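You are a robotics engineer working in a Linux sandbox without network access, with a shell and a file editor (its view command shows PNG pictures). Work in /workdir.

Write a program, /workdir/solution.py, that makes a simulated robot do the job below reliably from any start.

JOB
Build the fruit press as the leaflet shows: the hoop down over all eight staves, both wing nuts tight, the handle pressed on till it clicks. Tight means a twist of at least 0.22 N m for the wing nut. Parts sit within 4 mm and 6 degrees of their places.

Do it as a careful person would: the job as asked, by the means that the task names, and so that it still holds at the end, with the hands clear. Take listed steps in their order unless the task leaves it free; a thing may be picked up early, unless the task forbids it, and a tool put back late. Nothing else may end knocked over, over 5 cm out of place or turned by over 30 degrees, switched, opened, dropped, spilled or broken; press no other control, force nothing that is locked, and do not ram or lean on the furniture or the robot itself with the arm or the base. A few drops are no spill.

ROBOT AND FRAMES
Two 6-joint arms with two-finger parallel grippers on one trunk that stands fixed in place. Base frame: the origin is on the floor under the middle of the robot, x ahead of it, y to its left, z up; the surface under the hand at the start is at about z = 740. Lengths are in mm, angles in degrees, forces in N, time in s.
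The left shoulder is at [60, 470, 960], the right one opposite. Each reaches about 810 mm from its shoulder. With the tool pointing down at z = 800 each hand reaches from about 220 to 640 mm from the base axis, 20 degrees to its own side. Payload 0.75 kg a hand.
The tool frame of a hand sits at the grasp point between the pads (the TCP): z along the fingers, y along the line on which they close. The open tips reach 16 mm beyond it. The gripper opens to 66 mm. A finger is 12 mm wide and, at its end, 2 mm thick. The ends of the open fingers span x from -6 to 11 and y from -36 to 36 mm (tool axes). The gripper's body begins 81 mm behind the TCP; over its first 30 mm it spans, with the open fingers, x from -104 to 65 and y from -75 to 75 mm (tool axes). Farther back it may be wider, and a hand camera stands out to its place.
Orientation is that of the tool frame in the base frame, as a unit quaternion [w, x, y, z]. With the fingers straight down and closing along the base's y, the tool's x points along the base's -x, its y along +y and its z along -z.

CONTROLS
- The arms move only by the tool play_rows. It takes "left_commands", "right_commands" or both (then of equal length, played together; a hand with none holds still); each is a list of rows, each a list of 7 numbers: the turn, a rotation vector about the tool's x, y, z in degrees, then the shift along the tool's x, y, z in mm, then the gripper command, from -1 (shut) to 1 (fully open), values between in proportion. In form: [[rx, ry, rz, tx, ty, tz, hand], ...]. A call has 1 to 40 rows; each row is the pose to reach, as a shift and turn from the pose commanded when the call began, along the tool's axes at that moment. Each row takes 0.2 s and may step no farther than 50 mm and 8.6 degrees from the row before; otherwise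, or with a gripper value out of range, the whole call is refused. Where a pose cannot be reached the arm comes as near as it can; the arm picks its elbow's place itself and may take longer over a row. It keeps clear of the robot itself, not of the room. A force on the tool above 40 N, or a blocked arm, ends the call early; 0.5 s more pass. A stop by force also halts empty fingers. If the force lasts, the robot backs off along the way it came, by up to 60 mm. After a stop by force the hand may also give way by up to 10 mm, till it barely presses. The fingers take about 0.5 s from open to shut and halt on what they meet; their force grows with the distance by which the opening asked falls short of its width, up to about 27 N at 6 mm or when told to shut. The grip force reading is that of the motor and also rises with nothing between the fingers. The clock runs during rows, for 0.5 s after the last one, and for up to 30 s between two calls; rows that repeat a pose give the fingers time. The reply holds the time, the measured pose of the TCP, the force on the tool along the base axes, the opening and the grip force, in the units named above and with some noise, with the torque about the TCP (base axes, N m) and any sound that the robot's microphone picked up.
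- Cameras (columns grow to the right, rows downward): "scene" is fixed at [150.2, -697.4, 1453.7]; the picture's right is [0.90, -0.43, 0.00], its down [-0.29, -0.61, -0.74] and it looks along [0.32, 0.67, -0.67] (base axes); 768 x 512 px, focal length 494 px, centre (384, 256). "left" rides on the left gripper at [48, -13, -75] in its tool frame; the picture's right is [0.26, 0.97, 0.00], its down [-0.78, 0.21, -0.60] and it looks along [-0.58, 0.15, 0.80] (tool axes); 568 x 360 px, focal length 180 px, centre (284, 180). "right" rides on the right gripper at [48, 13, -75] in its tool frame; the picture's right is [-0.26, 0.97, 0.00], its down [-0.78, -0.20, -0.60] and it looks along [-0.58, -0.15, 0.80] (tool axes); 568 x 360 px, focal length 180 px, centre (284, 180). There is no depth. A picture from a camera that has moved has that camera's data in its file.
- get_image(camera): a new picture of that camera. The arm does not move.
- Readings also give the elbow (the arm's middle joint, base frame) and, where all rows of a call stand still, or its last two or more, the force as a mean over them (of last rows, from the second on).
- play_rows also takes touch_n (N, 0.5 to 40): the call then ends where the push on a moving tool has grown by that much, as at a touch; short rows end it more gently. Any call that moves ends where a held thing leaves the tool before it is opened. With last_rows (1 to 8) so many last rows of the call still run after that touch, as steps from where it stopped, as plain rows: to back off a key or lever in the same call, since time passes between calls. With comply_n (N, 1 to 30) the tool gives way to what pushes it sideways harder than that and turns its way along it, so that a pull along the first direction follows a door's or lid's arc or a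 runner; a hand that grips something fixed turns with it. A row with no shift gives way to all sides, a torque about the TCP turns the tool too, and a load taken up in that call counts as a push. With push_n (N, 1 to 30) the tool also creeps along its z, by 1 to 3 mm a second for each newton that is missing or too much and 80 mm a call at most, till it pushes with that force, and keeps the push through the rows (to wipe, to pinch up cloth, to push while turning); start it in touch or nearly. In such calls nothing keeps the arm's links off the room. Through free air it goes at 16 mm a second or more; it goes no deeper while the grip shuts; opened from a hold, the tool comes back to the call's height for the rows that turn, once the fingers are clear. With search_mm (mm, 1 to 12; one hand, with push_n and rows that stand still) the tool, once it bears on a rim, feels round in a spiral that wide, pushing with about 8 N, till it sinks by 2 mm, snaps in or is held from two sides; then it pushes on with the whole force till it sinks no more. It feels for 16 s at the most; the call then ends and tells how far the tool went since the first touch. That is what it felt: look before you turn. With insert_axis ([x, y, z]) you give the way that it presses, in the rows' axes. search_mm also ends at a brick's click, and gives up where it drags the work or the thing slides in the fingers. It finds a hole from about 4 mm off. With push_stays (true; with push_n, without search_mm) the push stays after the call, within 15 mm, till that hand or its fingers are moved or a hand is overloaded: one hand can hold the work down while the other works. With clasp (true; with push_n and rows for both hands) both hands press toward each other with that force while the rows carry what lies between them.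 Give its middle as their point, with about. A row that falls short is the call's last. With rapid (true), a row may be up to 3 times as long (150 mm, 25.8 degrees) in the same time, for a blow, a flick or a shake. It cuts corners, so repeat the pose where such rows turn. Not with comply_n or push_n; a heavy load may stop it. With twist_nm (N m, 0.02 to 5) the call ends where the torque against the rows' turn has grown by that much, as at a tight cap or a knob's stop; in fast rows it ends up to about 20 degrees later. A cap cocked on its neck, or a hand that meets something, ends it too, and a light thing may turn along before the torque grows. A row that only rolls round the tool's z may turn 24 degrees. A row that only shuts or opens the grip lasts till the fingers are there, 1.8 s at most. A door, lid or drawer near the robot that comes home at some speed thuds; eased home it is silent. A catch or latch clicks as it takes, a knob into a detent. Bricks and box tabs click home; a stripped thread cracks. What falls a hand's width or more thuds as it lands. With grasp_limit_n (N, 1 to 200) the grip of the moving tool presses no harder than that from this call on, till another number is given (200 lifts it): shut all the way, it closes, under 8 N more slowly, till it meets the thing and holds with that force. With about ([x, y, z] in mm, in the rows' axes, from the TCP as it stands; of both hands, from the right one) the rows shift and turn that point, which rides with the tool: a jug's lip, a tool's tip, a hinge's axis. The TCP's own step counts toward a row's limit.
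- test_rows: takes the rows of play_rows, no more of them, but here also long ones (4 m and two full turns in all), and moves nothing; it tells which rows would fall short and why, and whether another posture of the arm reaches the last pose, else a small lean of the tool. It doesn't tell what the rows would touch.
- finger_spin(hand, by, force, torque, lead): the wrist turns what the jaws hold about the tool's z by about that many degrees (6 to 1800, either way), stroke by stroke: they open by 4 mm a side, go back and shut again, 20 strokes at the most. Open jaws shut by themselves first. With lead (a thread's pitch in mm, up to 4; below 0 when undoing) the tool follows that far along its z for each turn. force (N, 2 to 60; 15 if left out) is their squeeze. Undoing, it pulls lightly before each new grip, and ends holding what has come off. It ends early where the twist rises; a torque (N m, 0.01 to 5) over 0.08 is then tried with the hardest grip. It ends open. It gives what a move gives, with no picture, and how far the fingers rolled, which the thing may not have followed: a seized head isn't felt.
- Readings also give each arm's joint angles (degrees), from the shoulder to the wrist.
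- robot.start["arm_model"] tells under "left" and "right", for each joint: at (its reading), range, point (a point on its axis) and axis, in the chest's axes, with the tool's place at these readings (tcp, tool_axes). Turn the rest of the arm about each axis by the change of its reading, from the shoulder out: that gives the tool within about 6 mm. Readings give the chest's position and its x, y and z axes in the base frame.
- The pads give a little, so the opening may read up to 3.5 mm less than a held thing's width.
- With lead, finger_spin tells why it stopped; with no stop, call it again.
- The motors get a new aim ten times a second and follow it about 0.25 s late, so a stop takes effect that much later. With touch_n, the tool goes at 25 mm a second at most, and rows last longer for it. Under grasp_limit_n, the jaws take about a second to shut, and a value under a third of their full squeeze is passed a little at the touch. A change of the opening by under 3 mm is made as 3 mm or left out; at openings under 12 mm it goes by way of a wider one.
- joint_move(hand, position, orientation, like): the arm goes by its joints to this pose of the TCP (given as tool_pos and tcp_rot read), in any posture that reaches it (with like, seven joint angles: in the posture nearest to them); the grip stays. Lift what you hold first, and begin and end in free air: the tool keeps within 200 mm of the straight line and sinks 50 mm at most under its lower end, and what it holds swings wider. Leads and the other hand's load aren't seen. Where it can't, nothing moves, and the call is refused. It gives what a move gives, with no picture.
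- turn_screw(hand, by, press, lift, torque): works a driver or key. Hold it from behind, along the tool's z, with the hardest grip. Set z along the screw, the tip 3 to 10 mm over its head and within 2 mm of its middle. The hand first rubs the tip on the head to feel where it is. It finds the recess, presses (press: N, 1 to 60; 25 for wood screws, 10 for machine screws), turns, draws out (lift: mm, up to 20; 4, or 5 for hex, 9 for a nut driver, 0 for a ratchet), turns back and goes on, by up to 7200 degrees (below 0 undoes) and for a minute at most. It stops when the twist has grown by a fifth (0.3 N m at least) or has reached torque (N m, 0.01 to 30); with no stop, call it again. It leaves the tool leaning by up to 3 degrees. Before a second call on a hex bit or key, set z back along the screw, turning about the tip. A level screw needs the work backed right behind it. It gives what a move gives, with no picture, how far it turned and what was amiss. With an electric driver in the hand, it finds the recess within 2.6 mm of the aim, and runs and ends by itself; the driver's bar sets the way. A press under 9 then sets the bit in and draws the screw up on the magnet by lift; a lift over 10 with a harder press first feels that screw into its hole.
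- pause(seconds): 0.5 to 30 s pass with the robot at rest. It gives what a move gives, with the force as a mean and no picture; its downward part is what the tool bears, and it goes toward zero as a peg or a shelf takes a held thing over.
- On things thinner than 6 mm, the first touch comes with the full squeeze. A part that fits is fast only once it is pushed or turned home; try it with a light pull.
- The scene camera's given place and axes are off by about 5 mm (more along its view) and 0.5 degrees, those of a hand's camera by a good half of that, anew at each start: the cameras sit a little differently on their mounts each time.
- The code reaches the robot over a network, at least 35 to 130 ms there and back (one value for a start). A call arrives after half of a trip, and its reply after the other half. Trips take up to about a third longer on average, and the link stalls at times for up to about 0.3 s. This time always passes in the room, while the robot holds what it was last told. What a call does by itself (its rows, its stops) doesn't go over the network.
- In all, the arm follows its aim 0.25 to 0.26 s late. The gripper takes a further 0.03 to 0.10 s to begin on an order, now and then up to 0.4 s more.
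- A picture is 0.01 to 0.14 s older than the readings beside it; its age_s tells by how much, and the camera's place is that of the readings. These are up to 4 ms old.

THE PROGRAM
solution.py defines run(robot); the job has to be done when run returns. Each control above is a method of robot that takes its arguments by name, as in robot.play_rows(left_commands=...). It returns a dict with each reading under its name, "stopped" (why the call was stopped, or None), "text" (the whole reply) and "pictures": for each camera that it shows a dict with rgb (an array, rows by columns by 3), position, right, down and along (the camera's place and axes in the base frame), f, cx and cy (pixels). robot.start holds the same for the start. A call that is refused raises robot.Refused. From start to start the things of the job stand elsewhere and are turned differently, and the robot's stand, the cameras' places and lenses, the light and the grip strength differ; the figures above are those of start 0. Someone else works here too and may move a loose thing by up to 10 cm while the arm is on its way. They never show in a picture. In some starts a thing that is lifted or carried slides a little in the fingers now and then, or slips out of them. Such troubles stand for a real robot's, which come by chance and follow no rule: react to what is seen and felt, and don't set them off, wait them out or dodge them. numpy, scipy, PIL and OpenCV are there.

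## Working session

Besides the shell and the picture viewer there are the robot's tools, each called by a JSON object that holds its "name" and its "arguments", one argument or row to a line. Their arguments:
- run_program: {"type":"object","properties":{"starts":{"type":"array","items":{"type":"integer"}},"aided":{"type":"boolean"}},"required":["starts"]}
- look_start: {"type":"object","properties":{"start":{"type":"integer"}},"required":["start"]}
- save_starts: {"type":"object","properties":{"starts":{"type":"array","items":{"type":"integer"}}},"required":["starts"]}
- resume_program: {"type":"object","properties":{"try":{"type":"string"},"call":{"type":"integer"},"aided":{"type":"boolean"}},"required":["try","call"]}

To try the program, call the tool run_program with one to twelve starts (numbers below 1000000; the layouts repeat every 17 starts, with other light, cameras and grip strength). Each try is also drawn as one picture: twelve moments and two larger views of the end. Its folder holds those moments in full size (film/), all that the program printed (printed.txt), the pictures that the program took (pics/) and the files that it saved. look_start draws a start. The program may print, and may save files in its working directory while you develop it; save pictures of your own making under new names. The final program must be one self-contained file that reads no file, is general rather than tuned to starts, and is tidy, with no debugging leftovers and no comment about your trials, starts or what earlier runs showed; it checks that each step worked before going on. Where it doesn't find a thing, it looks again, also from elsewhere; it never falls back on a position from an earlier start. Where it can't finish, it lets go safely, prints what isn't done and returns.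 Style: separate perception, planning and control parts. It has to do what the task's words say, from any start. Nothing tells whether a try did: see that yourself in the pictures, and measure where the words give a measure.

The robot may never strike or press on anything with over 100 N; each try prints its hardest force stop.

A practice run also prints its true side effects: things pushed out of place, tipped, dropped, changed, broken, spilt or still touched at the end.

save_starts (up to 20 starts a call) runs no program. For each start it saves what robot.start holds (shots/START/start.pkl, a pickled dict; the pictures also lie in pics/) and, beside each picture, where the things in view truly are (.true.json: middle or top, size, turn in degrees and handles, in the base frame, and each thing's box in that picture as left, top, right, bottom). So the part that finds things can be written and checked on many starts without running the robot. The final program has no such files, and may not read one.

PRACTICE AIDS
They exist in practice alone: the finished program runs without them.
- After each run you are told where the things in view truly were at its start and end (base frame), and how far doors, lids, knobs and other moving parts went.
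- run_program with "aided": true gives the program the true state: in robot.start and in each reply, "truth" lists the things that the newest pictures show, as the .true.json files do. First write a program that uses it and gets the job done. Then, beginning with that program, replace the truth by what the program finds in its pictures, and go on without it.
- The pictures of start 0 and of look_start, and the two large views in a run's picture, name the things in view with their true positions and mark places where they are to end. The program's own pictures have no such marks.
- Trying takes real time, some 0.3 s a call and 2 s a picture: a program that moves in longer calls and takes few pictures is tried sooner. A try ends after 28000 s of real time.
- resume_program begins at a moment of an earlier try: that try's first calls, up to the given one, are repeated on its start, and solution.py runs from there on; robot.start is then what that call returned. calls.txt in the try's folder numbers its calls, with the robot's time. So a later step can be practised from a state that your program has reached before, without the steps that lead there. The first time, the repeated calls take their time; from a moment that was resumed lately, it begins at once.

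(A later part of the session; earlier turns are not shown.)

```bash
cd /workdir && cat src/f_plan.py src/h_control.py
```

```text
# =============================================================================
# Planning: clearances, grasps, routes, and where to draw the foot
# =============================================================================

TRAVEL_MARGIN = 22.0
STAND = np.array([(x, y, z) for x in (150, 185) for y in range(-600, 601, 15) for z in (745, 765, 785)], float)


def cloud_of(things):
    return np.vstack([STAND] + [apply(thing.place, thing.shape.cloud) for thing in things])


def arm_clearance(hand, joints, solid, cloud, limit):
    forearm = elbow_of(hand, joints) @ rot_y(joints[2] - CRANK)
    return min(solid.clearance(forward(hand, joints), cloud, limit), FOREARM_SOLID.clearance(forearm, cloud, limit))


def posture_cost(hand, tools):
    """How awkward the worst of these poses is for the arm; infinite if one is out of reach."""
    reach = max(stretch(hand, tool) for tool in tools)
    if reach > FULL_REACH - 3:
        return np.inf
    joints = np.array([inverse(hand, tool) for tool in tools])
    if not all(allowed(row + way * 2) for row in joints for way in (-1, 1)):
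        return np.inf
    strains = [(reach - 555) / 25, (40 - joints[:, 4].min()) / 12, (np.abs(joints[:, 5]).max() - 130) / 30,
               np.abs(joints[:, 3]).max() / 70, angle_between(tools[0][:3, 2], -UP) / 60]
    return (np.maximum(strains, 0) ** 2).sum()


class Stance:
    """The hand at a part where it is taken or left: whether it fits there, and how wide it may open."""

    def __init__(self, hand, grasp, place, lift, cost=0.0):
        self.hand, self.grasp, self.place = hand, grasp, place
        self.tool = place @ grasp.tool
        self.tools = [self.tool, shift(z=lift) @ self.tool, self.tool @ shift(z=-25), self.tool @ shift(z=-55)]
        self.cost = cost + posture_cost(hand, self.tools)
        self.opening = None

    def check(self, around, own):
        """Adds the cost of tight room, among the things around and at the part itself."""
        whole = np.vstack([around, apply(self.place, own)])
        joints = [inverse(self.hand, tool) for tool in self.tools]
        shut = gripper_solid(self.hand, round(self.grasp.width))
        carried = arm_clearance(self.hand, joints[1], shut, around, 8)
        best = np.inf
        for spare in (24, 16, 10, 7):
            opening = min(round(self.grasp.width) + spare, 66)
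            solid = gripper_solid(self.hand, opening)
            room = min([carried] + [arm_clearance(self.hand, joints[k], solid, whole, 8) for k in (0, 2, 3)])
            cost = ((8 - room) / 3) ** 2 if room > 1.0 else np.inf
            if cost < best:
                best, self.opening = cost, opening
            if room >= 8 or carried <= 1.0:
                break
        self.cost += best
        return self


def cheapest(stances, around, own):
    """The cheapest of the stances that the hand has room for; None if there is none."""
    best, bound, patience = None, np.inf, 6
    for stance in sorted(stances, key=lambda stance: stance.cost):
        patience -= best is not None
        if stance.cost >= bound or patience < 0:
            break
        if stance.check(around, own).cost < bound:
            best, bound = stance, stance.cost
    return best


class Transfer:
    """One hand takes a thing at one stance and leaves it at another."""

    def __init__(self, take, leave):
        self.take, self.leave, self.hand, self.grasp = take, leave, take.hand, take.grasp
        self.cost = take.cost + leave.cost + take.grasp.cost


def plan_transfer(thing, goals, others, lift, hands=HANDS, grasps=None):
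    """The cheapest way to bring a thing to one of the goals, each a pose with a cost; None if there is none."""
    around, own = cloud_of(others), thing.shape.cloud
    best = None
    for grasp in sorted(grasps or thing.kind.grasps, key=lambda grasp: grasp.cost):
        for hand in hands:
            if best and grasp.cost >= best.cost:
                return best
            take = cheapest([Stance(hand, grasp, thing.place @ same, 30) for same in thing.kind.symmetry], around, own)
            leave = take and cheapest([Stance(hand, grasp, goal, lift, cost) for goal, cost in goals], around, own)
            if leave and (best is None or Transfer(take, leave).cost < best.cost):
                best = Transfer(take, leave)
    return best


def alike(kind, place):
    return [(place @ same, 0.0) for same in kind.symmetry]


def sweep(first, second, step=1.5):
    count = int(np.abs((second - first) * (1, 1, 1, 0.6, 0.6, 0.4)).max() / step) + 1
    return [first + (second - first) * (k + 1) / count for k in range(count)]


def plan_route(hand, start, goal, solid, cloud, widening):
    """Postures from start to goal that keep clear of the cloud, the more so the farther from the ends; or None."""
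    ends = [(forward(hand, joints)[:3, 3], arm_clearance(hand, joints, solid, cloud, TRAVEL_MARGIN))
            for joints in (start, goal)]
    known = {}

    def clear(joints):
        point = forward(hand, joints)[:3, 3]
        margin = min([TRAVEL_MARGIN] + [room - 3 + widening * max(0, norm(point - end) - 25) for end, room in ends])
        return arm_clearance(hand, joints, solid, cloud, TRAVEL_MARGIN + 1) >= margin

    def free(first, second):
        key = (first.tobytes(), second.tobytes())
        if key not in known:
            steps = sweep(first, second)
            known[key] = all(clear(joints) for joints in steps[len(steps) // 2::6] + steps)
        return known[key]

    def exits(joints):
        tool = forward(hand, joints)
        moves = [shift(z=50) @ tool, shift(z=100) @ tool, tool @ shift(z=-70)]
        if ends[joints is goal][1] < 8:
            moves += [shift(*side[:2, 0] * 30, 20) @ tool for side in turns(8)]
        straight = [inverse(hand, moved) for moved in moves if reachable(hand, moved)]
        ways = [[joints]] + [[joints, lifted] for lifted in straight]
        return ways + [way + [raised] for way in ways for angle in (9, 18, 30)
                       for raised in [np.clip(way[-1] + (0, -angle, 0, 0, angle, 0), *JOINT_RANGE.T)]]

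    def length(route):
        return sum(norm((b - a) * (1, 1, 1, 0.4, 0.4, 0.2)) + 2 for a, b in zip(route, route[1:]))

    for out, back in sorted(itertools.product(exits(start), exits(goal)), key=lambda two: length(two[0] + two[1][::-1])):
        if all(free(*leg) for leg in [*zip(out, out[1:]), *zip(back, back[1:]), (out[-1], back[-1])]):
            return out[1:] + back[::-1]
    return None


def handy_places(thing, hand, others, keep_out, rest):
    """Free places on the table, with a cost each, from which a hand can take a thing with ease."""
    spots = np.array([(x, y) for x in range(300, 521, 20) for y in range(-500, 501, 20)], float)
    size = norm((apply(rest, thing.shape.vertices) - apply(rest, thing.shape.centre))[:, :2], axis=1).max()
    room = distance_map(np.vstack([cloud_of(others)[:, :2], keep_out]))[cells_of(spots)] - size
    reach = norm(spots - SHOULDER[hand][:2], axis=1)
    cost = ((np.maximum(70 - room, 0) / 20) ** 2 + (np.maximum(np.abs(reach - 420) - 70, 0) / 35) ** 2
            + norm(spots - thing.centre[:2], axis=1) / 300)
    cost[(room < 20) | (reach > 560) | (spots[:, 0] - size < 265)] = np.inf
    places = []
    while len(places) < 25 and np.isfinite(cost.min()):
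        spot = spots[cost.argmin()]
        for yaw in (0, 35, -35, 70, -70):
            place = on_table(*spot, heading(spot - SHOULDER[hand][:2]) - 90 + yaw) @ rest
            places.append((shift(*(spot - apply(place, thing.shape.centre)[:2])) @ place, cost.min() + (yaw / 25) ** 2))
        cost[norm(spots - spot, axis=1) < 75] = np.inf
    return places


FOOTPRINT = np.array([(0, 0, 86), (100, 0, 20), (-100, 0, 20), (0, -102, 14),
                      *[(x, y, 16) for x in (-70, 70) for y in (-70, 70)]], float)
GRID_CORNER, GRID_SIZE, GRID_STEP = np.array([100.0, -700.0]), (200, 350), 4.0


def cells_of(points):
    cells = np.round((points[..., :2] - GRID_CORNER) / GRID_STEP).astype(int)
    return np.clip(cells[..., 0], 0, GRID_SIZE[0] - 1), np.clip(cells[..., 1], 0, GRID_SIZE[1] - 1)


def distance_map(points):
    """How far each spot of the table is from the nearest of the points, seen from above."""
    free = np.ones(GRID_SIZE, np.uint8)
    free[cells_of(points)] = 0
    return cv2.distanceTransform(free, cv2.DIST_L2, 5) * GRID_STEP


def planar(place):
    return np.array([place[0, 3], place[1, 3], heading(place[:2, 0])])


def spots_on_foot(states, local):
    """Where points of the foot lie for each of its states (x, y, yaw)."""
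    spots = (states[..., :1] + 1j * states[..., 1:2]
             + np.exp(1j * np.radians(states[..., 2:])) * (local[:, 0] + 1j * local[:, 1]))
    return np.stack([spots.real, spots.imag], -1)


def foot_room(states, distances):
    return (distances[cells_of(spots_on_foot(states, FOOTPRINT))] - FOOTPRINT[:, 2]).min(-1)


def softly(excess):
    return np.where(excess < 1.5, excess ** 2, 3 * excess - 2.25)


def station_cost(states, stave_hand):
    """How badly the foot stands for the work: both posts have to be in reach from straight above."""
    posts = spots_on_foot(states, np.array([(POST_X, 0), (-POST_X, 0)]))
    post_reach = np.minimum(*[norm(posts - SHOULDER[hand][:2], axis=-1) for hand in HANDS])
    cost = softly(np.maximum(post_reach - 520, 0) / 12).sum(-1) + (np.maximum(355 - states[..., 0], 0) / 8) ** 2
    for hand in HANDS:
        cost += softly(np.maximum(norm(states[..., :2] - SHOULDER[hand][:2], axis=-1) - 555, 0) / 25)
    toward = SHOULDER[stave_hand][:2] - states[..., :2]
    askew = wrap(np.degrees(np.arctan2(toward[..., 1], toward[..., 0])) - states[..., 2], 180)
    return cost + (np.maximum(np.abs(askew) - 10, 0) / 25) ** 2


def drawn(states, angles, ways, count):
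    """The foot's states, 10 mm apart, as its rim is pinched at these angles and drawn these ways."""
    path = [states + 0.0 * np.stack([angles + ways] * 3, -1)]
    for _ in range(count):
        radial = np.radians(path[-1][..., 2] + angles)
        spin = 10 * np.sin(np.radians(ways) - radial) * RIM_RADIUS / (RIM_RADIUS ** 2 + 100.0 ** 2)
        path.append(path[-1] + np.stack([10 * np.cos(np.radians(ways)) + spin * RIM_RADIUS * np.sin(radial),
                                         10 * np.sin(np.radians(ways)) - spin * RIM_RADIUS * np.cos(radial),
                                         np.degrees(spin)], -1))
    return np.stack(path, -2)


def best_rim_stance(foot, hand, angle, around):
    """The best pinch on the foot's rim at this angle; one that is skew to the rim slips more easily."""
    stances = []
    for skew, yaw in itertools.product((0, 7, 14, 21), (90, -90)):
        for grasp in pinch("rim", (0, 0, 0), yaw, 6, 5, range(-30, 31, 10), (skew / 6) ** 2, best=0):
            grasp.tool = rot_z(angle) @ shift(RIM_RADIUS, 0, RIM_TOP - 4) @ rot_y(skew) @ grasp.tool
            stances.append(Stance(hand, grasp, foot.place, 0, grasp.cost))
    return cheapest(stances, around, foot.shape.cloud)


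def has_room(stance, place, around, margin):
    tool = place @ stance.grasp.tool
    return reachable(stance.hand, shift(z=40) @ tool) and reachable(stance.hand, tool) and arm_clearance(
        stance.hand, inverse(stance.hand, tool), gripper_solid(stance.hand, stance.opening), around, 20) > margin


def too_soft(hand, paths, angles, ways):
    """Where a pull runs too far across the line to the shoulder: an arm is soft that way, the more so far out."""
    radial = np.radians(paths[..., 2] + angles[..., None])
    offsets = paths[..., 0] + 1j * paths[..., 1] + RIM_RADIUS * np.exp(1j * radial) - complex(*SHOULDER[hand][:2])
    across = np.abs(np.sin(np.angle(offsets) - np.radians(ways)[:, None]))
    return np.maximum.accumulate(across > (410 / np.abs(offsets)) ** 2, -1)


def plan_draw(foot, others, stave_hand):
    """The best next pull on the foot: its stance, the states on the way, and the things that lie in it; or None."""
    angles, ways = np.arange(0, 360, 10.0), np.arange(0, 360, 4.0)
    fixed = cloud_of([thing for thing in others if thing.kind.name in ("rack", "stave")])
    paths = drawn(planar(foot.place), angles[:, None], ways, 30)
    cost = station_cost(paths, stave_hand)
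    cost[cost > cost[0, 0, 0] - 1.5] = np.inf
    cost += 0.03 * np.arange(31)
    room = foot_room(paths, distance_map(fixed))
    cost[np.minimum.accumulate(room, -1) < min(25, room[0, 0, 0] - 2)] = np.inf
    touched = {}
    for thing in others:
        if thing.kind.name not in ("rack", "stave"):
            room = foot_room(paths, distance_map(apply(thing.place, thing.shape.cloud)))
            touched[thing] = np.minimum.accumulate(room, -1) < min(22, room[0, 0, 0] - 2)
            cost += touched[thing] * {"nut": 0.0, "disc": 0.3}.get(thing.kind.name, 4.0)
    cost = np.array([np.where(too_soft(hand, paths, angles[:, None], ways), np.inf, cost) for hand in HANDS])
    stances = {}
    while np.isfinite(cost.min()):
        side, row, way, count = np.unravel_index(cost.argmin(), cost.shape)
        if (side, row) not in stances:
            stance = stances[side, row] = best_rim_stance(foot, HANDS[side], angles[row], fixed)
            cost[side, row] += 0.6 * max(stance.cost - 5, 0) if stance else np.inf
            continue
        stance, path = stances[side, row], paths[row, way, :count + 1]
        cramped = [k for k, state in enumerate(path) if not has_room(stance, on_table(*state), fixed, 10)]
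        if not cramped:
            return stance, path, [thing for thing in touched if touched[thing][row, way, count]]
        cost[side, row, np.arange(way - 2, way + 3) % len(ways), cramped[0]:] = np.inf
    return None


# =============================================================================
# Control: the arms, the grippers and the cameras
# =============================================================================

class Trouble(Exception):
    """A step did not go as it should."""


class Stopped(Trouble):
    """A move ended early."""


def tool_of(reply, hand):
    w, x, y, z = reply[hand + "_tcp_rot"]
    return pose(Rotation.from_quat([x, y, z, w]).as_matrix(), reply[hand + "_tool_pos"])


def true_tool(hand, joints, errors):
    """Where the tool is at these readings, given the errors of the joints, the stand and the tool."""
    return shift(*errors[6:9]) @ forward(hand, joints + errors[:6]) @ shift(*errors[9:])


def lag_of(joints, way):
    """How far the aims lead the joints by weight and friction when these move up (1) or down (-1)."""
    load = 0.0025 * (1.2 * UPPER_ARM * math.sin(math.radians(joints[1] + CRANK))
                     + 0.7 * FOREARM * math.sin(math.radians(joints[1] + joints[2])))
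    return np.array([0, -0.3 - load, -0.35, 0, -0.15, 0]) + way * np.array([0.12, 0.85 * max(load - 0.3, 0.1), 0.25, 0, 0, 0.1])


class Arm:
    """One arm.  Poses are true ones, as far as the errors of its readings are known."""

    def __init__(self, robot, hand):
        self.robot, self.hand = robot, hand
        self.errors, self.trim, self.way = np.zeros(12), np.zeros(6), np.zeros(6)
        self.read(robot.start)
        self.aim = self.wanted = self.joints
        self.opening, self.load = 66.0, None
        self.grasp = self.held = self.mount = self.given_mount = None

    @property
    def tool(self):
        return true_tool(self.hand, self.joints, self.errors)

    def joints_for(self, tool):
        return inverse(self.hand, shift(*-self.errors[6:9]) @ tool @ shift(*-self.errors[9:])) - self.errors[:6]

    def lead_for(self, force):
        """How far the aims have to lead the joints for the fingertips to push with this force."""
        return jacobian(self.hand, self.joints, FINGERTIP)[:3].T @ force / STIFFNESS

    def read(self, reply):
        self.reply, self.joints = reply, inverse(self.hand, tool_of(reply, self.hand))
        self.gap = max(reply[self.hand + "_finger_gap"], 0.0)
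        self.force = np.array(reply[self.hand + "_contact_force"])

    def call(self, name, **arguments):
        try:
            self.read(getattr(self.robot, name)(**arguments))
        except self.robot.Refused as refusal:
            raise Trouble(f"{name} was refused: {refusal}") from refusal
        return self.reply

    def jump(self, joints):
        """Goes to a posture by the robot's own joint move, after which its aim is known exactly."""
        tool = forward(self.hand, joints)
        x, y, z, w = Rotation.from_matrix(tool[:3, :3]).as_quat().tolist()
        self.call("joint_move", hand=self.hand, position=tool[:3, 3].tolist(), orientation=[w, x, y, z])
        self.aim = self.wanted = joints

    def play(self, aims, **options):
        """Runs through the aims, one a row."""
        while aims:
            start, rows = inv(forward(self.hand, self.aim)), []
            for aim in aims[:40]:
                change = twist(start @ forward(self.hand, aim))
                if rows and norm(change[3:]) > 172:
                    break
                rows.append([*change[3:].tolist(), *change[:3].tolist(), self.opening / 33.0 - 1])
            reply = self.call("play_rows", **{self.hand + "_commands": rows}, **options)
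            if reply["stopped"] or "out of reach" in reply["text"]:
                self.aim, self.wanted, self.trim = self.joints, self.joints, np.zeros(6)
                raise Stopped(reply["stopped"] or "a pose was out of reach")
            self.aim, aims = aims[len(rows) - 1], aims[len(rows):]

    def follow(self, postures, stride=36.0, **options):
        """Runs through the postures on straight lines of the joints."""
        aims, last = [], self.aim
        for posture in np.clip(postures, *AIM_RANGE.T):
            for count in itertools.count(1):
                leg = [last + (posture - last) * k / count for k in range(count + 1)]
                tools = [forward(self.hand, joints) for joints in leg]
                steps = np.array([twist(inv(a) @ b) for a, b in zip(tools, tools[1:])])
                if norm(steps[:, :3], axis=1).max() < stride and norm(steps[:, 3:], axis=1).max() < 8.2:
                    break
            aims, last = aims + leg[1:], posture
        self.play(aims, **options)

    def glide(self, postures):
        """Runs through postures at speed."""
        self.trim = 0.5 * self.trim
        legs = zip([self.joints] + postures, postures)
        self.follow([end + self.trim + lag_of(end, np.sign(end - start)) for start, end in legs])
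        self.way = np.sign(postures[-1] - ([self.joints] + postures)[-2])
        self.wanted = postures[-1]
        self.trim += 0.4 * (self.wanted - self.joints)

    def step(self, target, gain=0.6, stride=12.0, **options):
        """Goes straight to a pose; the aim leads by the joints' friction and by what they have lagged so far."""
        start = true_tool(self.hand, self.wanted, self.errors)
        count = int(norm(target[:3, 3] - start[:3, 3]) / 25) + 1
        line = [self.joints_for(between(start, target, k / count)) for k in range(count + 1)]
        way = np.where(np.abs(line[-1] - self.joints) > 0.12, np.sign(line[-1] - self.joints), self.way)
        line = line if (way != self.way)[:3].any() and norm(target[:3, 3] - start[:3, 3]) > 6 else line[1:]
        self.follow([joints + self.trim + lag_of(joints, way) for joints in line], stride, **options)
        self.wanted, self.way = line[-1], way
        self.trim = np.clip(self.trim + gain * (self.wanted - self.joints), -MOST_TRIM, MOST_TRIM)

    def haul(self, target, force):
        """Goes slowly to a pose against a force.  The aim must not lead too far, or the arm counts as blocked."""
        inward = unit((SHOULDER[self.hand] - target[:3, 3]) * (1, 1, 0))
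        across = np.cross(UP, inward) * (force @ np.cross(UP, inward))
        self.wanted = self.joints_for(target)
        for share in np.linspace(0, 1, 11):
            aim = self.wanted + self.lead_for(force - share * across) + lag_of(self.wanted, np.array([0, 1, 0, 0, 0, 0]))
            if norm((forward(self.hand, aim) - forward(self.hand, self.joints))[:3, 3]) < MOST_LAG:
                break
        self.follow([aim], stride=5)

    def miss(self, target, point):
        return apply(self.tool, point) - apply(target, point)

    def settle(self, target, point=FINGERTIP, across=1.0, upward=2.0, tries=5):
        """Steps to a pose till a point of the tool is as near to its place as asked."""
        for _ in range(tries):
            self.step(target)
            miss = self.miss(target, point)
            if norm(miss[:2]) < across and abs(miss[2]) < upward:
                return True
        return False

    def ease(self):
        """Aims where the arm is, so that it neither creeps nor presses."""
        self.wanted, self.trim, self.way = self.joints, np.zeros(6), np.zeros(6)
        self.follow([self.joints + lag_of(self.joints, self.way)])

    def grip(self, opening, **options):
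        self.opening = float(np.clip(opening, 0, 66))
        self.play([self.aim] * 2, **options)
        return self.gap

    def look(self):
        picture = self.robot.get_image(camera=self.hand)["pictures"][self.hand]
        self.joints = inverse(self.hand, camera_of(picture) @ inv(self.given_mount))
        view = View(picture, self.tool @ self.mount, self.tool, self.gap)
        view.joints = self.joints
        return view

    def find_mount(self):
        """Finds where the camera truly sits, from the fingers in its first picture."""
        view, tool = View(self.robot.start["pictures"][self.hand]), tool_of(self.robot.start, self.hand)
        self.given_mount = inv(tool) @ view.camera
        fit = Fit([view], jaws_shape(self.gap), tool, spread(tool, (2.5, 2.5, 4), 0.3, view.camera),
                  blurs=(10, 7, 5, 3, 2, 1, 1))
        self.mount = inv(fit.place) @ view.camera
        return fit.support


STIFFNESS = np.array([1.35, 3.5, 2.8, 0.6, 0.8, 0.3])
AIM_RANGE = np.array([[-70, 110], [-75, 69.7], [CRANK + 6, 170], [-130, 130], [5, 125.5], [-174, 174]])
MOST_LAG = 74.0
MOST_TRIM = np.array([1.2, 2.2, 2.2, 2.5, 2.0, 2.0])
```

```bash
cd /workdir && cat src/j_job.py dev/devtools.py dev/world.py dev/e8.py dev/e9.py
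```

```text
# =============================================================================
# The job
# =============================================================================

def fit_errors(sightings, foot):
    """The errors of both arms' readings and the foot's pose, from sightings of the foot in the tools' frames."""
    doubts = np.tile([0.7, 0.7, 0.7, 2.5, 2.0, 2.5, 4, 4, 4, 1.5, 1.5, 1.5], 2)

    def residuals(x):
        errors = dict(zip(HANDS, x[:24].reshape(2, 12)))
        misses = [twist(inv(true_tool(hand, joints, errors[hand])) @ on_table(*x[24:]) @ inv(seen))
                  for hand, joints, seen in sightings]
        return np.r_[(np.array(misses) / (1, 1, 1, 0.2, 0.2, 0.2)).ravel(), x[:24] / doubts]

    x = least_squares(residuals, np.r_[np.zeros(24), planar(foot)], loss="soft_l1", f_scale=2.0).x
    return dict(zip(HANDS, x[:24].reshape(2, 12))), on_table(*x[24:])


def parked(hand):
    return outward(hand, (235, -SENSE[hand] * 440, 1090))


def overlooking(hand, point, target, roll=0.0):
    """The tool at a point, turned so that the target lies in the clear part of its picture."""
    sight = np.asarray(target, float) - point
    slope = angle_between(sight, -UP)
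    tools = [shift(*point) @ rot_z(heading(sight)) @ rot_y(-min(slope - 18, 35) + 0) @ POINTING_DOWN @ rot_z(roll)]
    return tools[0]


class Hands:
    """Takes and leaves things with either arm, and keeps track of where they are."""

    def __init__(self, robot):
        self.robot = robot
        self.arms = {hand: Arm(robot, hand) for hand in HANDS}
        self.things = []

    def of_kind(self, name):
        return [thing for thing in self.things if thing.kind.name == name]

    def others(self, thing):
        return [item for item in self.things if item is not thing]

    def travel(self, arm, target):
        idle = self.arms[other(arm.hand)]
        if norm(idle.tool[:3, 3] - parked(idle.hand)[:3, 3]) > 40:
            self.go(idle, parked(idle.hand))
        self.go(arm, target)

    def go(self, arm, target):
        blocks = gripper_blocks(arm.hand, arm.gap if arm.load else arm.opening)
        if arm.load:
            blocks += [(placed(arm.held, block), 0.0) for block in arm.load.shape.boxes]
        start, goal, cloud = inverse(arm.hand, arm.tool), inverse(arm.hand, target), cloud_of(self.others(arm.load))
        for widening in (0.12, 0.04, 0.0):
            route = plan_route(arm.hand, start, goal, Solid(blocks), cloud, widening)
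            if route:
                break
        else:
            raise Trouble("there is no clear way")
        arm.glide([arm.joints_for(forward(arm.hand, joints)) for joints in route])

    def observe(self, view, thing, arm, **doubts):
        """Corrects a thing's place, and that of all that sits in it, from a view."""
        fit = track(view, thing, nearby(thing, self.others(arm.load)), **doubts)
        if fit.support > 0.4:
            self.relocate(thing, fit.place, 1.5)
        return fit

    def relocate(self, thing, place, doubt):
        change = place @ inv(thing.place)
        for item in [thing, *[item for item in self.things if item.seat is thing]]:
            item.place = change @ item.place
        thing.doubt = doubt

    def take(self, thing, stance, lift=30.0):
        arm, grasp = self.arms[stance.hand], stance.grasp
        same = min(thing.kind.symmetry, key=lambda same: norm(turn_of(inv(thing.place @ same) @ stance.place)))
        thing.place, thing.rest = thing.place @ same, thing.rest @ same
        arm.opening = stance.opening
        self.travel(arm, thing.place @ grasp.tool @ shift(z=-55))
        for back in (55, 25):
            if back < 55:
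                arm.settle(thing.place @ grasp.tool @ shift(z=-back), across=2.5, upward=5, tries=2)
            view = arm.look()
            if thing.seat:
                self.observe(view, thing.seat, arm)
            if self.observe(view, thing, arm).support < 0.4:
                raise Trouble(f"the {thing.kind.name} is not where it was")
        arm.settle(thing.place @ grasp.tool @ shift(z=-10), across=2.0, upward=4, tries=3)
        arm.settle(thing.place @ grasp.tool, across=1.5, upward=1.5)
        arm.ease()
        gap = arm.grip(0)
        if not -4.5 < gap - grasp.width < 4:
            raise Trouble(f"the fingers did not get the {thing.kind.name}")
        arm.load, arm.grasp, arm.held = thing, grasp, inv(arm.tool) @ thing.place
        if lift:
            thing.seat = None
            tool = arm.tool
            for height in (8, 18):
                arm.step(shift(z=height) @ tool, stride=6)
            arm.settle(shift(z=lift) @ tool, across=8, upward=5, tries=3)

    def sight(self, arm, base):
        """Looks at the held thing and at the base that it is to go on."""
        view = arm.look()
        fit = track_held(view, arm.load, arm.grasp, arm.held)
        if fit.support > 0.4:
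            arm.held = inv(view.tool) @ fit.place
        view.hide([(arm.load.shape, view.tool @ arm.held)], 2)
        if base:
            self.observe(view, base, arm)

    def lower(self, arm, goal, top, bottom, point):
        """Lowers the held thing from one height over its goal to another; false if it meets something."""
        point = apply(arm.held, point)
        for height in np.linspace(top, bottom, int((top - bottom) / 3.5) + 2)[1:]:
            arm.step(shift(z=height) @ goal @ inv(arm.held), gain=0.5)
        target, stalls = shift(z=bottom) @ goal @ inv(arm.held), 0
        while arm.miss(target, point)[2] > 2.0 and stalls < 3:
            before = arm.miss(target, point)[2]
            arm.step(target, gain=0.5)
            stalls += before - arm.miss(target, point)[2] < 0.7
        return stalls < 3

    def leave(self, thing, stance, base, entry, lift, point=(0, 0, 0)):
        """Sets the held thing down.  Its last millimetres, from the height of entry, are guided by the base."""
        arm = self.arms[stance.hand]
        local = inv(base.place) @ stance.place if base else stance.place

        def goal():
            return base.place @ local if base else local

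        def hover(height, **limits):
            arm.settle(shift(z=height) @ goal() @ inv(arm.held), apply(arm.held, point), **limits)

        self.travel(arm, shift(z=lift) @ goal() @ inv(arm.held))
        self.sight(arm, base)
        for attempt in range(4):
            hover(entry + 8, across=1.5, upward=3, tries=4)
            self.sight(arm, base)
            hover(entry + 4, across=0.9, upward=2.5, tries=4)
            if self.lower(arm, goal(), entry + 4, max(entry - 5, 0), point) or not entry:
                break
            self.sight(arm, base)
            arm.ease()
        else:
            raise Trouble(f"the {thing.kind.name} does not go in")
        if entry > 5:
            arm.step(shift(z=-3) @ goal() @ inv(arm.held), gain=0, stride=4)
        thing.place, thing.seat, thing.doubt = goal(), base, 1.5
        thing.rest = local if base else shift(*-local[:2, 3], -TABLE_Z) @ local
        self.release(arm, stance.opening)

    def release(self, arm, opening):
        arm.ease()
        arm.grip(opening)
        arm.load = None
        tool = arm.tool
        arm.step(tool @ shift(z=-22))
        arm.step(tool @ shift(z=-55), stride=30)

    def draw(self, foot, stance, path):
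        """Draws the foot by its rim toward the end of a path, as far as it and the hand have room."""
        arm, around = self.arms[stance.hand], cloud_of([thing for thing in self.others(foot) if thing.seat is not foot])
        distances = distance_map(around)
        self.take(foot, stance, lift=0)
        end = apply(on_table(*path[-1]) @ stance.grasp.tool, FINGERTIP)
        end[2] = apply(arm.tool, FINGERTIP)[2]
        course, pull, stalls = unit(end - apply(arm.tool, FINGERTIP)), 10.0, 0
        least_room = min(foot_room(planar(foot.place), distances) - 4, 10)
        while stalls < 5 and foot_room(planar(foot.place), distances) > least_room:
            here, tool = apply(arm.tool, FINGERTIP), foot.levelled() @ stance.grasp.tool
            way, length = unit((end - here) * (1, 1, 0)), min((end - here) @ course, 15)
            tool = shift(*np.r_[(here + way * length)[:2], end[2]] - apply(tool, FINGERTIP)) @ tool
            if length < 4 or not has_room(stance, tool @ inv(stance.grasp.tool), around, 2):
                break
            try:
                arm.haul(tool, pull * way - np.clip(1.5 * (here[2] - end[2]), 0, 5) * UP)
            except Stopped:
                stalls = 5
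            advance = (apply(arm.tool, FINGERTIP) - here) @ way
            log('pull',pull,arm.force,advance,apply(arm.tool, FINGERTIP)-end,'lag',norm((forward(arm.hand, arm.aim) - forward(arm.hand, arm.joints))[:3, 3]),arm.aim-arm.joints)
            pull += min(0.3 * (0.6 * length - advance), 35 - norm(arm.force))
            stalls += advance < 2
            self.relocate(foot, arm.tool @ arm.held, 3.0)
            self.observe(arm.look(), foot, arm, turns=2.0)
            arm.held = inv(arm.tool) @ foot.place
        arm.haul(arm.tool, np.zeros(3))
        self.release(arm, stance.opening)
        foot.doubt = 5.0
        self.observe(arm.look(), foot, arm)

import pickle, time, os, glob
np.set_printoptions(precision=1, suppress=True, linewidth=200)
exec(open('/workdir/dev/world.py').read())
class Spy:
    """Wraps the robot: logs every call, keeps the newest truth."""
    def __init__(s, robot):
        global SPY; SPY=s
        s.r=robot; s.start=robot.start; s.Refused=robot.Refused; s.log=[]; s.truth=robot.start.get('truth'); s.n=0; s.out=open('log.txt','w')
    def __getattr__(s, name):
        def f(**k):
            r=getattr(s.r,name)(**k); s.n+=1
            if 'truth' in r: s.truth=r['truth']
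            extra=[l for l in r['text'].split('\n') if not re.match(r'(left|right)_|chest|t:|taken|(left|right) joints allow|stops so far|every row',l)]
            if extra: log('   #',name,extra)
            return r
        return f
def log(*a):
    print(SPY.n,*[round(float(x),2) if isinstance(x,(float,np.floating)) else x for x in a],file=SPY.out,flush=True)
def say(*a):
    log(*a); print(SPY.n,*[round(float(x),2) if isinstance(x,(float,np.floating)) else x for x in a],flush=True)
def keep(view,name,**k):
    pickle.dump(dict(rgb=view.rgb.astype(np.uint8),camera=view.camera,tool=view.tool,gap=view.gap,f=view.f,middle=view.middle,**k),open(name+'.view','wb'))
def tpose(t,off=(0,0)): return on_table(*t['centre'][:2],t['yaw'])@shift(*off)
def thing_(L,name): return [t for t in L if t['name']==name]
def pack(things): return [(t.kind.name,t.place,t.rest,t.doubt,things.index(t.seat) if t.seat else None) for t in things]
def unpack(P):
    T=[Thing(*p[:4]) for p in P]
    for t,p in zip(T,P): t.seat=T[p[4]] if p[4] is not None else None
    return T
def shape_name(s): return [k for k in KINDS if KINDS[k].shape is s][0]
_track,_held=track,track_held
def track(view,thing,others,**k):
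    t0=time.process_time(); f=_track(view,thing,others,**k)
    log('track',thing.kind.name,f.support,int(f.seen),'moved',apply(f.place,thing.shape.centre)-thing.centre,turn_of(f.place@inv(thing.place)),time.process_time()-t0)
    keep(view,f'{SPY.n:04d}_{thing.kind.name}',kind=thing.kind.name,prior=thing.place,rest=thing.rest,doubt=thing.doubt,place=f.place,others=[(shape_name(s),p) for s,p in others],hidden=np.packbits(view.hidden),truth=SPY.truth); return f
def track_held(view,thing,grasp,held):
    f=_held(view,thing,grasp,held)
    log('held',thing.kind.name,f.support,int(f.seen),twist(inv(view.tool)@f.place@grasp.tool))
    keep(view,f'{SPY.n:04d}_held_{thing.kind.name}',kind=thing.kind.name,prior=view.tool@held,grasp=grasp.tool,place=f.place,others=[],truth=SPY.truth); return f
_step=Arm.step
def step(self,target,*a,**k):
    _step(self,target,*a,**k)
    p=apply(self.held,(0,0,0)) if self.load else FINGERTIP
    log('  step to',apply(target,p),'miss',self.miss(target,p),'F',self.force,'gap',self.gap)
Arm.step=step
def checkpoint(H,name):
    for h in HANDS: a=H.arms[h]
    H.arms['left'].call('pause',seconds=.5)
    pickle.dump(dict(things=pack(H.things),arms={h:{k:getattr(a,k) for k in('errors','trim','way','wanted','aim','opening','mount','given_mount')} for h,a in H.arms.items()},t=H.arms['left'].reply['t'],n=SPY.n),open(f'ckpt_{name}.pkl','wb'))
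    say('checkpoint',name)
def restore(H,robot):
    if robot.start['t']<1: return None
    F=[f for f in glob.glob('/workdir/runs/*/ckpt_*.pkl') for d in [pickle.load(open(f,'rb'))] if abs(d['t']-robot.start['t'])<.06]
    f=sorted(F)[-1]; d=pickle.load(open(f,'rb')); H.things=unpack(d['things']); SPY.n=d['n']
    for h,a in H.arms.items(): a.__dict__.update(d['arms'][h])
    for a in H.arms.values():
        if 'lead' in a.__dict__: a.wanted=a.joints
    for t in H.of_kind('stave'):
        if t.seat is None: t.seat=H.of_kind('rack')[0]
    say('restored',f); return f.split('ckpt_')[1][:-4]
def tr(name,near=None):
    L=[t for t in SPY.truth if NAMES.get(t['name'])==name]
    if near is not None: L=sorted(L,key=lambda t:norm(t['centre']-near))[:1]
    return [(t['centre'],t['yaw'],t['tilt']) for t in L]

_play=Arm.play
def play(self,aims,**k):
    q0=self.joints
    try: _play(self,aims,**k)
    finally:
        with open('servo.txt','a') as f: print(SPY.n,HANDS.index(self.hand),len(aims),int(self.load is not None),*np.r_[q0,aims[-1],self.joints,self.force].round(3),file=f)
Arm.play=play
NAMES={'press foot':'foot','strainer disc':'disc','stave':'stave','hoop':'hoop','press head':'head','wing nut':'nut','press handle':'handle','stave rack':'rack'}
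LYING_NUT=shift(0,11,9)@rot_x(90)
def true_place(t):
    k=NAMES[t['name']]; z=t['foot_top_z'][0]-TABLE_Z
    rest=shift(z=z) if z>1 else np.eye(4)
    if k=='nut' and t['tilt']>60: rest=LYING_NUT
    return on_table(*t['centre'][:2],t['yaw'])@(shift(0,13.5) if k=='foot' else rest),rest
def world_from_truth(L):
    return [Thing(NAMES[t['name']],*true_place(t)) for t in sorted(L,key=lambda t:t['name']!='press foot') if t['name'] in NAMES]
def calibrate(H):
    foot=H.things[0]; sightings=[]
    for h,a in H.arms.items():
        a.find_mount(); a.jump(inverse(h,parked(h)))
    for h,a in H.arms.items():
        s=-SENSE[h]; a.opening=66
        for point,roll in (((300,s*330,1060),0),((480,s*270,1050),25),((330,s*110,1050),-30),((290,s*20,1000),20)):
            T=overlooking(h,point,foot.centre-(0,0,60),roll)
            if not reachable(h,T): say('unreachable',point); continue
            H.travel(a,T); v=a.look(); foot.doubt=3
            f=track(v,foot,nearby(foot,H.things),shifts=4,turns=3)
            if f.support>.5: sightings.append((h,v.joints,inv(v.tool)@f.place))
    E,foot.place=fit_errors(sightings,foot.place)
    for h in HANDS: H.arms[h].errors=E[h]; say(h,E[h])
    say('foot',planar(foot.place),tr('foot'))
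def move(H,t,goals,base,entry,lift,**k):
    p=plan_transfer(t,goals,H.others(t),lift,**k)
    if not p: return False
    say('transfer',t.kind.name,p.hand,p.grasp.name,p.grasp.lean,p.cost,p.take.opening,p.leave.opening)
    H.take(t,p.take); H.leave(t,p.leave,base,entry,lift)
    a=H.arms[p.hand]; v=a.look(); f=track(v,t,nearby(t,H.things)); say('left',t.kind.name,f.support,t.centre,tr(t.kind.name,t.centre),tr('foot')); return True
def run(robot):
    robot=Spy(robot); H=Hands(robot); at=restore(H,robot)
    if not at:
        H.things=world_from_truth(robot.truth)
        for t in H.of_kind('stave'): t.seat=H.of_kind('rack')[0]
        calibrate(H); checkpoint(H,'cal'); at='cal'
    foot=H.things[0]
    if at=='cal':
        ko=np.array([(x,y) for x in range(250,600,10) for y in range(-150,150,10)])
        for t,h in zip(sorted(H.of_kind('nut'),key=lambda t:t.centre[1]),('right','left')):
            for i in range(2):
                if move(H,t,[(p@s,c) for p,c in handy_places(t,h,H.others(t),ko,np.eye(4)) for s in turns(2)],None,0,30): break
                move(H,t,[(p@s,c) for p,c in handy_places(t,h,H.others(t),ko,LYING_NUT) for s in turns(2)],None,0,30)
        checkpoint(H,'nuts'); at='nuts'
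    if at=='nuts':
        for i in range(6):
            p=plan_draw(foot,[t for t in H.others(foot) if t.seat is not foot],'left')
            if not p: break
            say('draw',p[0].hand,p[1][-1],[t.kind.name for t in p[2]])
            for t in p[2]:
                ko=np.vstack([apply(on_table(*st),FOOT.cloud[::5])[:,:2] for st in [*p[1],(355,-20,115)]])
                move(H,t,[(q@s,c) for q,c in handy_places(t,'right',H.others(t),ko,np.eye(4))[::5] for s in t.kind.symmetry],None,0,30)
            if not p[2]: H.draw(foot,*p[:2]); say(planar(foot.place),tr('foot'))
        checkpoint(H,'drawn'); at='drawn'
    if at=='drawn':
        t=H.of_kind('disc')[0]; move(H,t,alike(t.kind,foot.place@shift(z=FLOOR_Z)),foot,16,35)
        checkpoint(H,'disc'); at='disc'
    if at=='disc':
        P=[foot.place@rot_z(45*k-90)@shift(0,POCKET_RADIUS,FLOOR_Z) for k in range(8)]
        far=lambda k:-norm(P[k][:3,3]-SHOULDER['left'])
        for k in sorted((0,2,4,6),key=far)+sorted((1,3,5,7),key=far):
            for t in sorted([t for t in H.of_kind('stave') if t.seat is not foot],key=lambda t:-norm(t.centre-SHOULDER['left'])):
                if move(H,t,alike(t.kind,foot.place@rot_z(45*k-90)@shift(0,POCKET_RADIUS,FLOOR_Z)),foot,16,35): break
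            else: say('no plan',k)
        checkpoint(H,'staves'); at='staves'
    if at=='staves':
        P=[foot.place@rot_z(45*k-90)@shift(0,POCKET_RADIUS,FLOOR_Z) for k in range(8)]
        t=min(H.of_kind('stave'),key=lambda t:norm(t.place[:3,3]-P[7][:3,3])); say(move(H,t,alike(t.kind,P[1]),foot,16,35))
        t=[t for t in H.of_kind('stave') if t.seat is not foot][0]; say(move(H,t,alike(t.kind,foot.place@rot_z(45*7-90)@shift(0,POCKET_RADIUS,FLOOR_Z)),foot,16,35))
        t=H.of_kind('hoop')[0]; move(H,t,[(foot.place@rot_z(22.5+45*k)@shift(z=134.8),0) for k in range(8)],foot,15,35)
        checkpoint(H,'hoop'); at='hoop'
    if at=='hoop':
        t=H.of_kind('head')[0]
        for i in range(2):
            try: move(H,t,alike(t.kind,foot.place@shift(z=SHOULDER_Z-BAR_LOW)),foot,25.2,45); break
            except Trouble as e:
                say(e)
                if 'where' not in str(e): break
                robot.get_image(camera='scene'); t.place=true_place(thing_(robot.truth,'press head')[0])[0]
        checkpoint(H,'head'); at='head'
def rd(arm): 
    r=arm.reply; return 'z',apply(arm.tool,(0,0,16)),'F',arm.force,'T',np.array(r[arm.hand+'_wrist_torque'])*100,'gap',arm.gap,'q6',arm.joints[5],'aim6',arm.aim[5]
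def roll(arm,to,step,**k):
    s=SENSE[arm.hand]; to=s*to
    n=int(np.ceil(abs(to-arm.aim[5])/step))
    if n: arm.play([np.r_[arm.aim[:5],q] for q in np.linspace(arm.aim[5],to,n+1)[1:]],**k); arm.wanted=np.r_[arm.wanted[:5],to]
def see_nut(v,t,others):
    f=best_fit(v,NUT,t.place,spread(t.place,(3,3,2),(1,1,200),shift(*t.centre)),others,[t.place@rot_z(a) for a in (0,30,-30,60,-60,90)],(7,4.5,2.8,1.6,.9),.7)
    keep(v,f'{SPY.n:04d}_nut',kind='nut',place=f.place,others=[],truth=SPY.truth); t.place=f.place; log('nut',f.support,f.place[:3,3],heading(f.place[:2,0]),tr('nut',t.centre))
def screw(H,arm,t,bar):
    s=SENSE[arm.hand]
    def axis():
        R=swing(arm.tool[:3,2],-UP)@pose(arm.tool[:3,:3]); return shift(*t.place[:3,3]+(0,0,6.5+16))@R
    for i in range(16):
        arm.grip(66); roll(arm,-75,22); see_nut(arm.look(),t,[])
        off=wrap(heading((inv(arm.tool)@t.place)[:2,0]),180); log('off',off)
        if abs(off)>30: roll(arm,s*arm.aim[5]+off,22)
        arm.settle(axis(),(0,0,16),across=2,upward=2,tries=6); arm.grip(23); log('shut',*rd(arm))
        try: roll(arm,150,7,twist_nm=.12); log(*rd(arm))
        except Stopped as e: say(i,e,*rd(arm)); break
    for i in range(30):
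        if s*arm.aim[5]>160: break
        try: roll(arm,s*arm.aim[5]+4,2)
        except Stopped as e: say(e)
        v=arm.look(); keep(v,f'{SPY.n:04d}_turn'); say(i,*rd(arm),tr('nut',arm.tool[:3,3])[0][1])
        if arm.reply[arm.hand+'_wrist_torque'][2]>.6: break
    roll(arm,s*arm.aim[5]-15,3); v=arm.look(); say(i,*rd(arm),tr('nut',arm.tool[:3,3])[0][1])
    arm.grip(66); arm.step(shift(z=40)@arm.tool)
def run(robot):
    robot=Spy(robot); H=Hands(robot); at=restore(H,robot)
    foot=H.things[0]
    g=Grasp("tips",(0,0,15),90,41,5,0,0)
    if at=='head':
      for k,h in enumerate(('right','left')):
        t=sorted(H.of_kind('nut'),key=lambda t:t.centre[1])[k]
        post=sorted((POST_X,-POST_X),key=lambda x:apply(foot.place,(x,0,0))[1])[k]
        goals=[(foot.place@shift(post,0,POST_TOP-5)@rot_z(a),0) for a in range(0,360,20)]
        goals=[(p,c) for p,c in goals if -110<SENSE[h]*inverse(h,p@g.tool)[5]<-60]
        p=plan_transfer(t,goals,H.others(t),30,hands=[h],grasps=[g]); say(p.cost,inverse(h,p.leave.tool))
        H.take(t,p.take); arm=H.arms[h]; local=inv(foot.place)@p.leave.place
        goal=lambda: foot.place@local
        H.travel(arm,shift(z=30)@goal()@inv(arm.held)); H.sight(arm,foot)
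        arm.settle(shift(z=14)@goal()@inv(arm.held),apply(arm.held,(0,0,0)),across=1.5,upward=3,tries=4); H.sight(arm,foot)
        arm.settle(shift(z=9)@goal()@inv(arm.held),apply(arm.held,(0,0,0)),across=.8,upward=2.5,tries=4)
        say(H.lower(arm,goal(),9,2,(0,0,0))); H.sight(arm,foot); say(*rd(arm),tr('nut'))
        roll(arm,SENSE[h]*arm.aim[5]+180,12); say(*rd(arm)); t.place=arm.tool@arm.held; arm.load=None; t.seat=foot
        screw(H,arm,t,foot.place[2,3]+198.6)
        checkpoint(H,'nut'+h)
```

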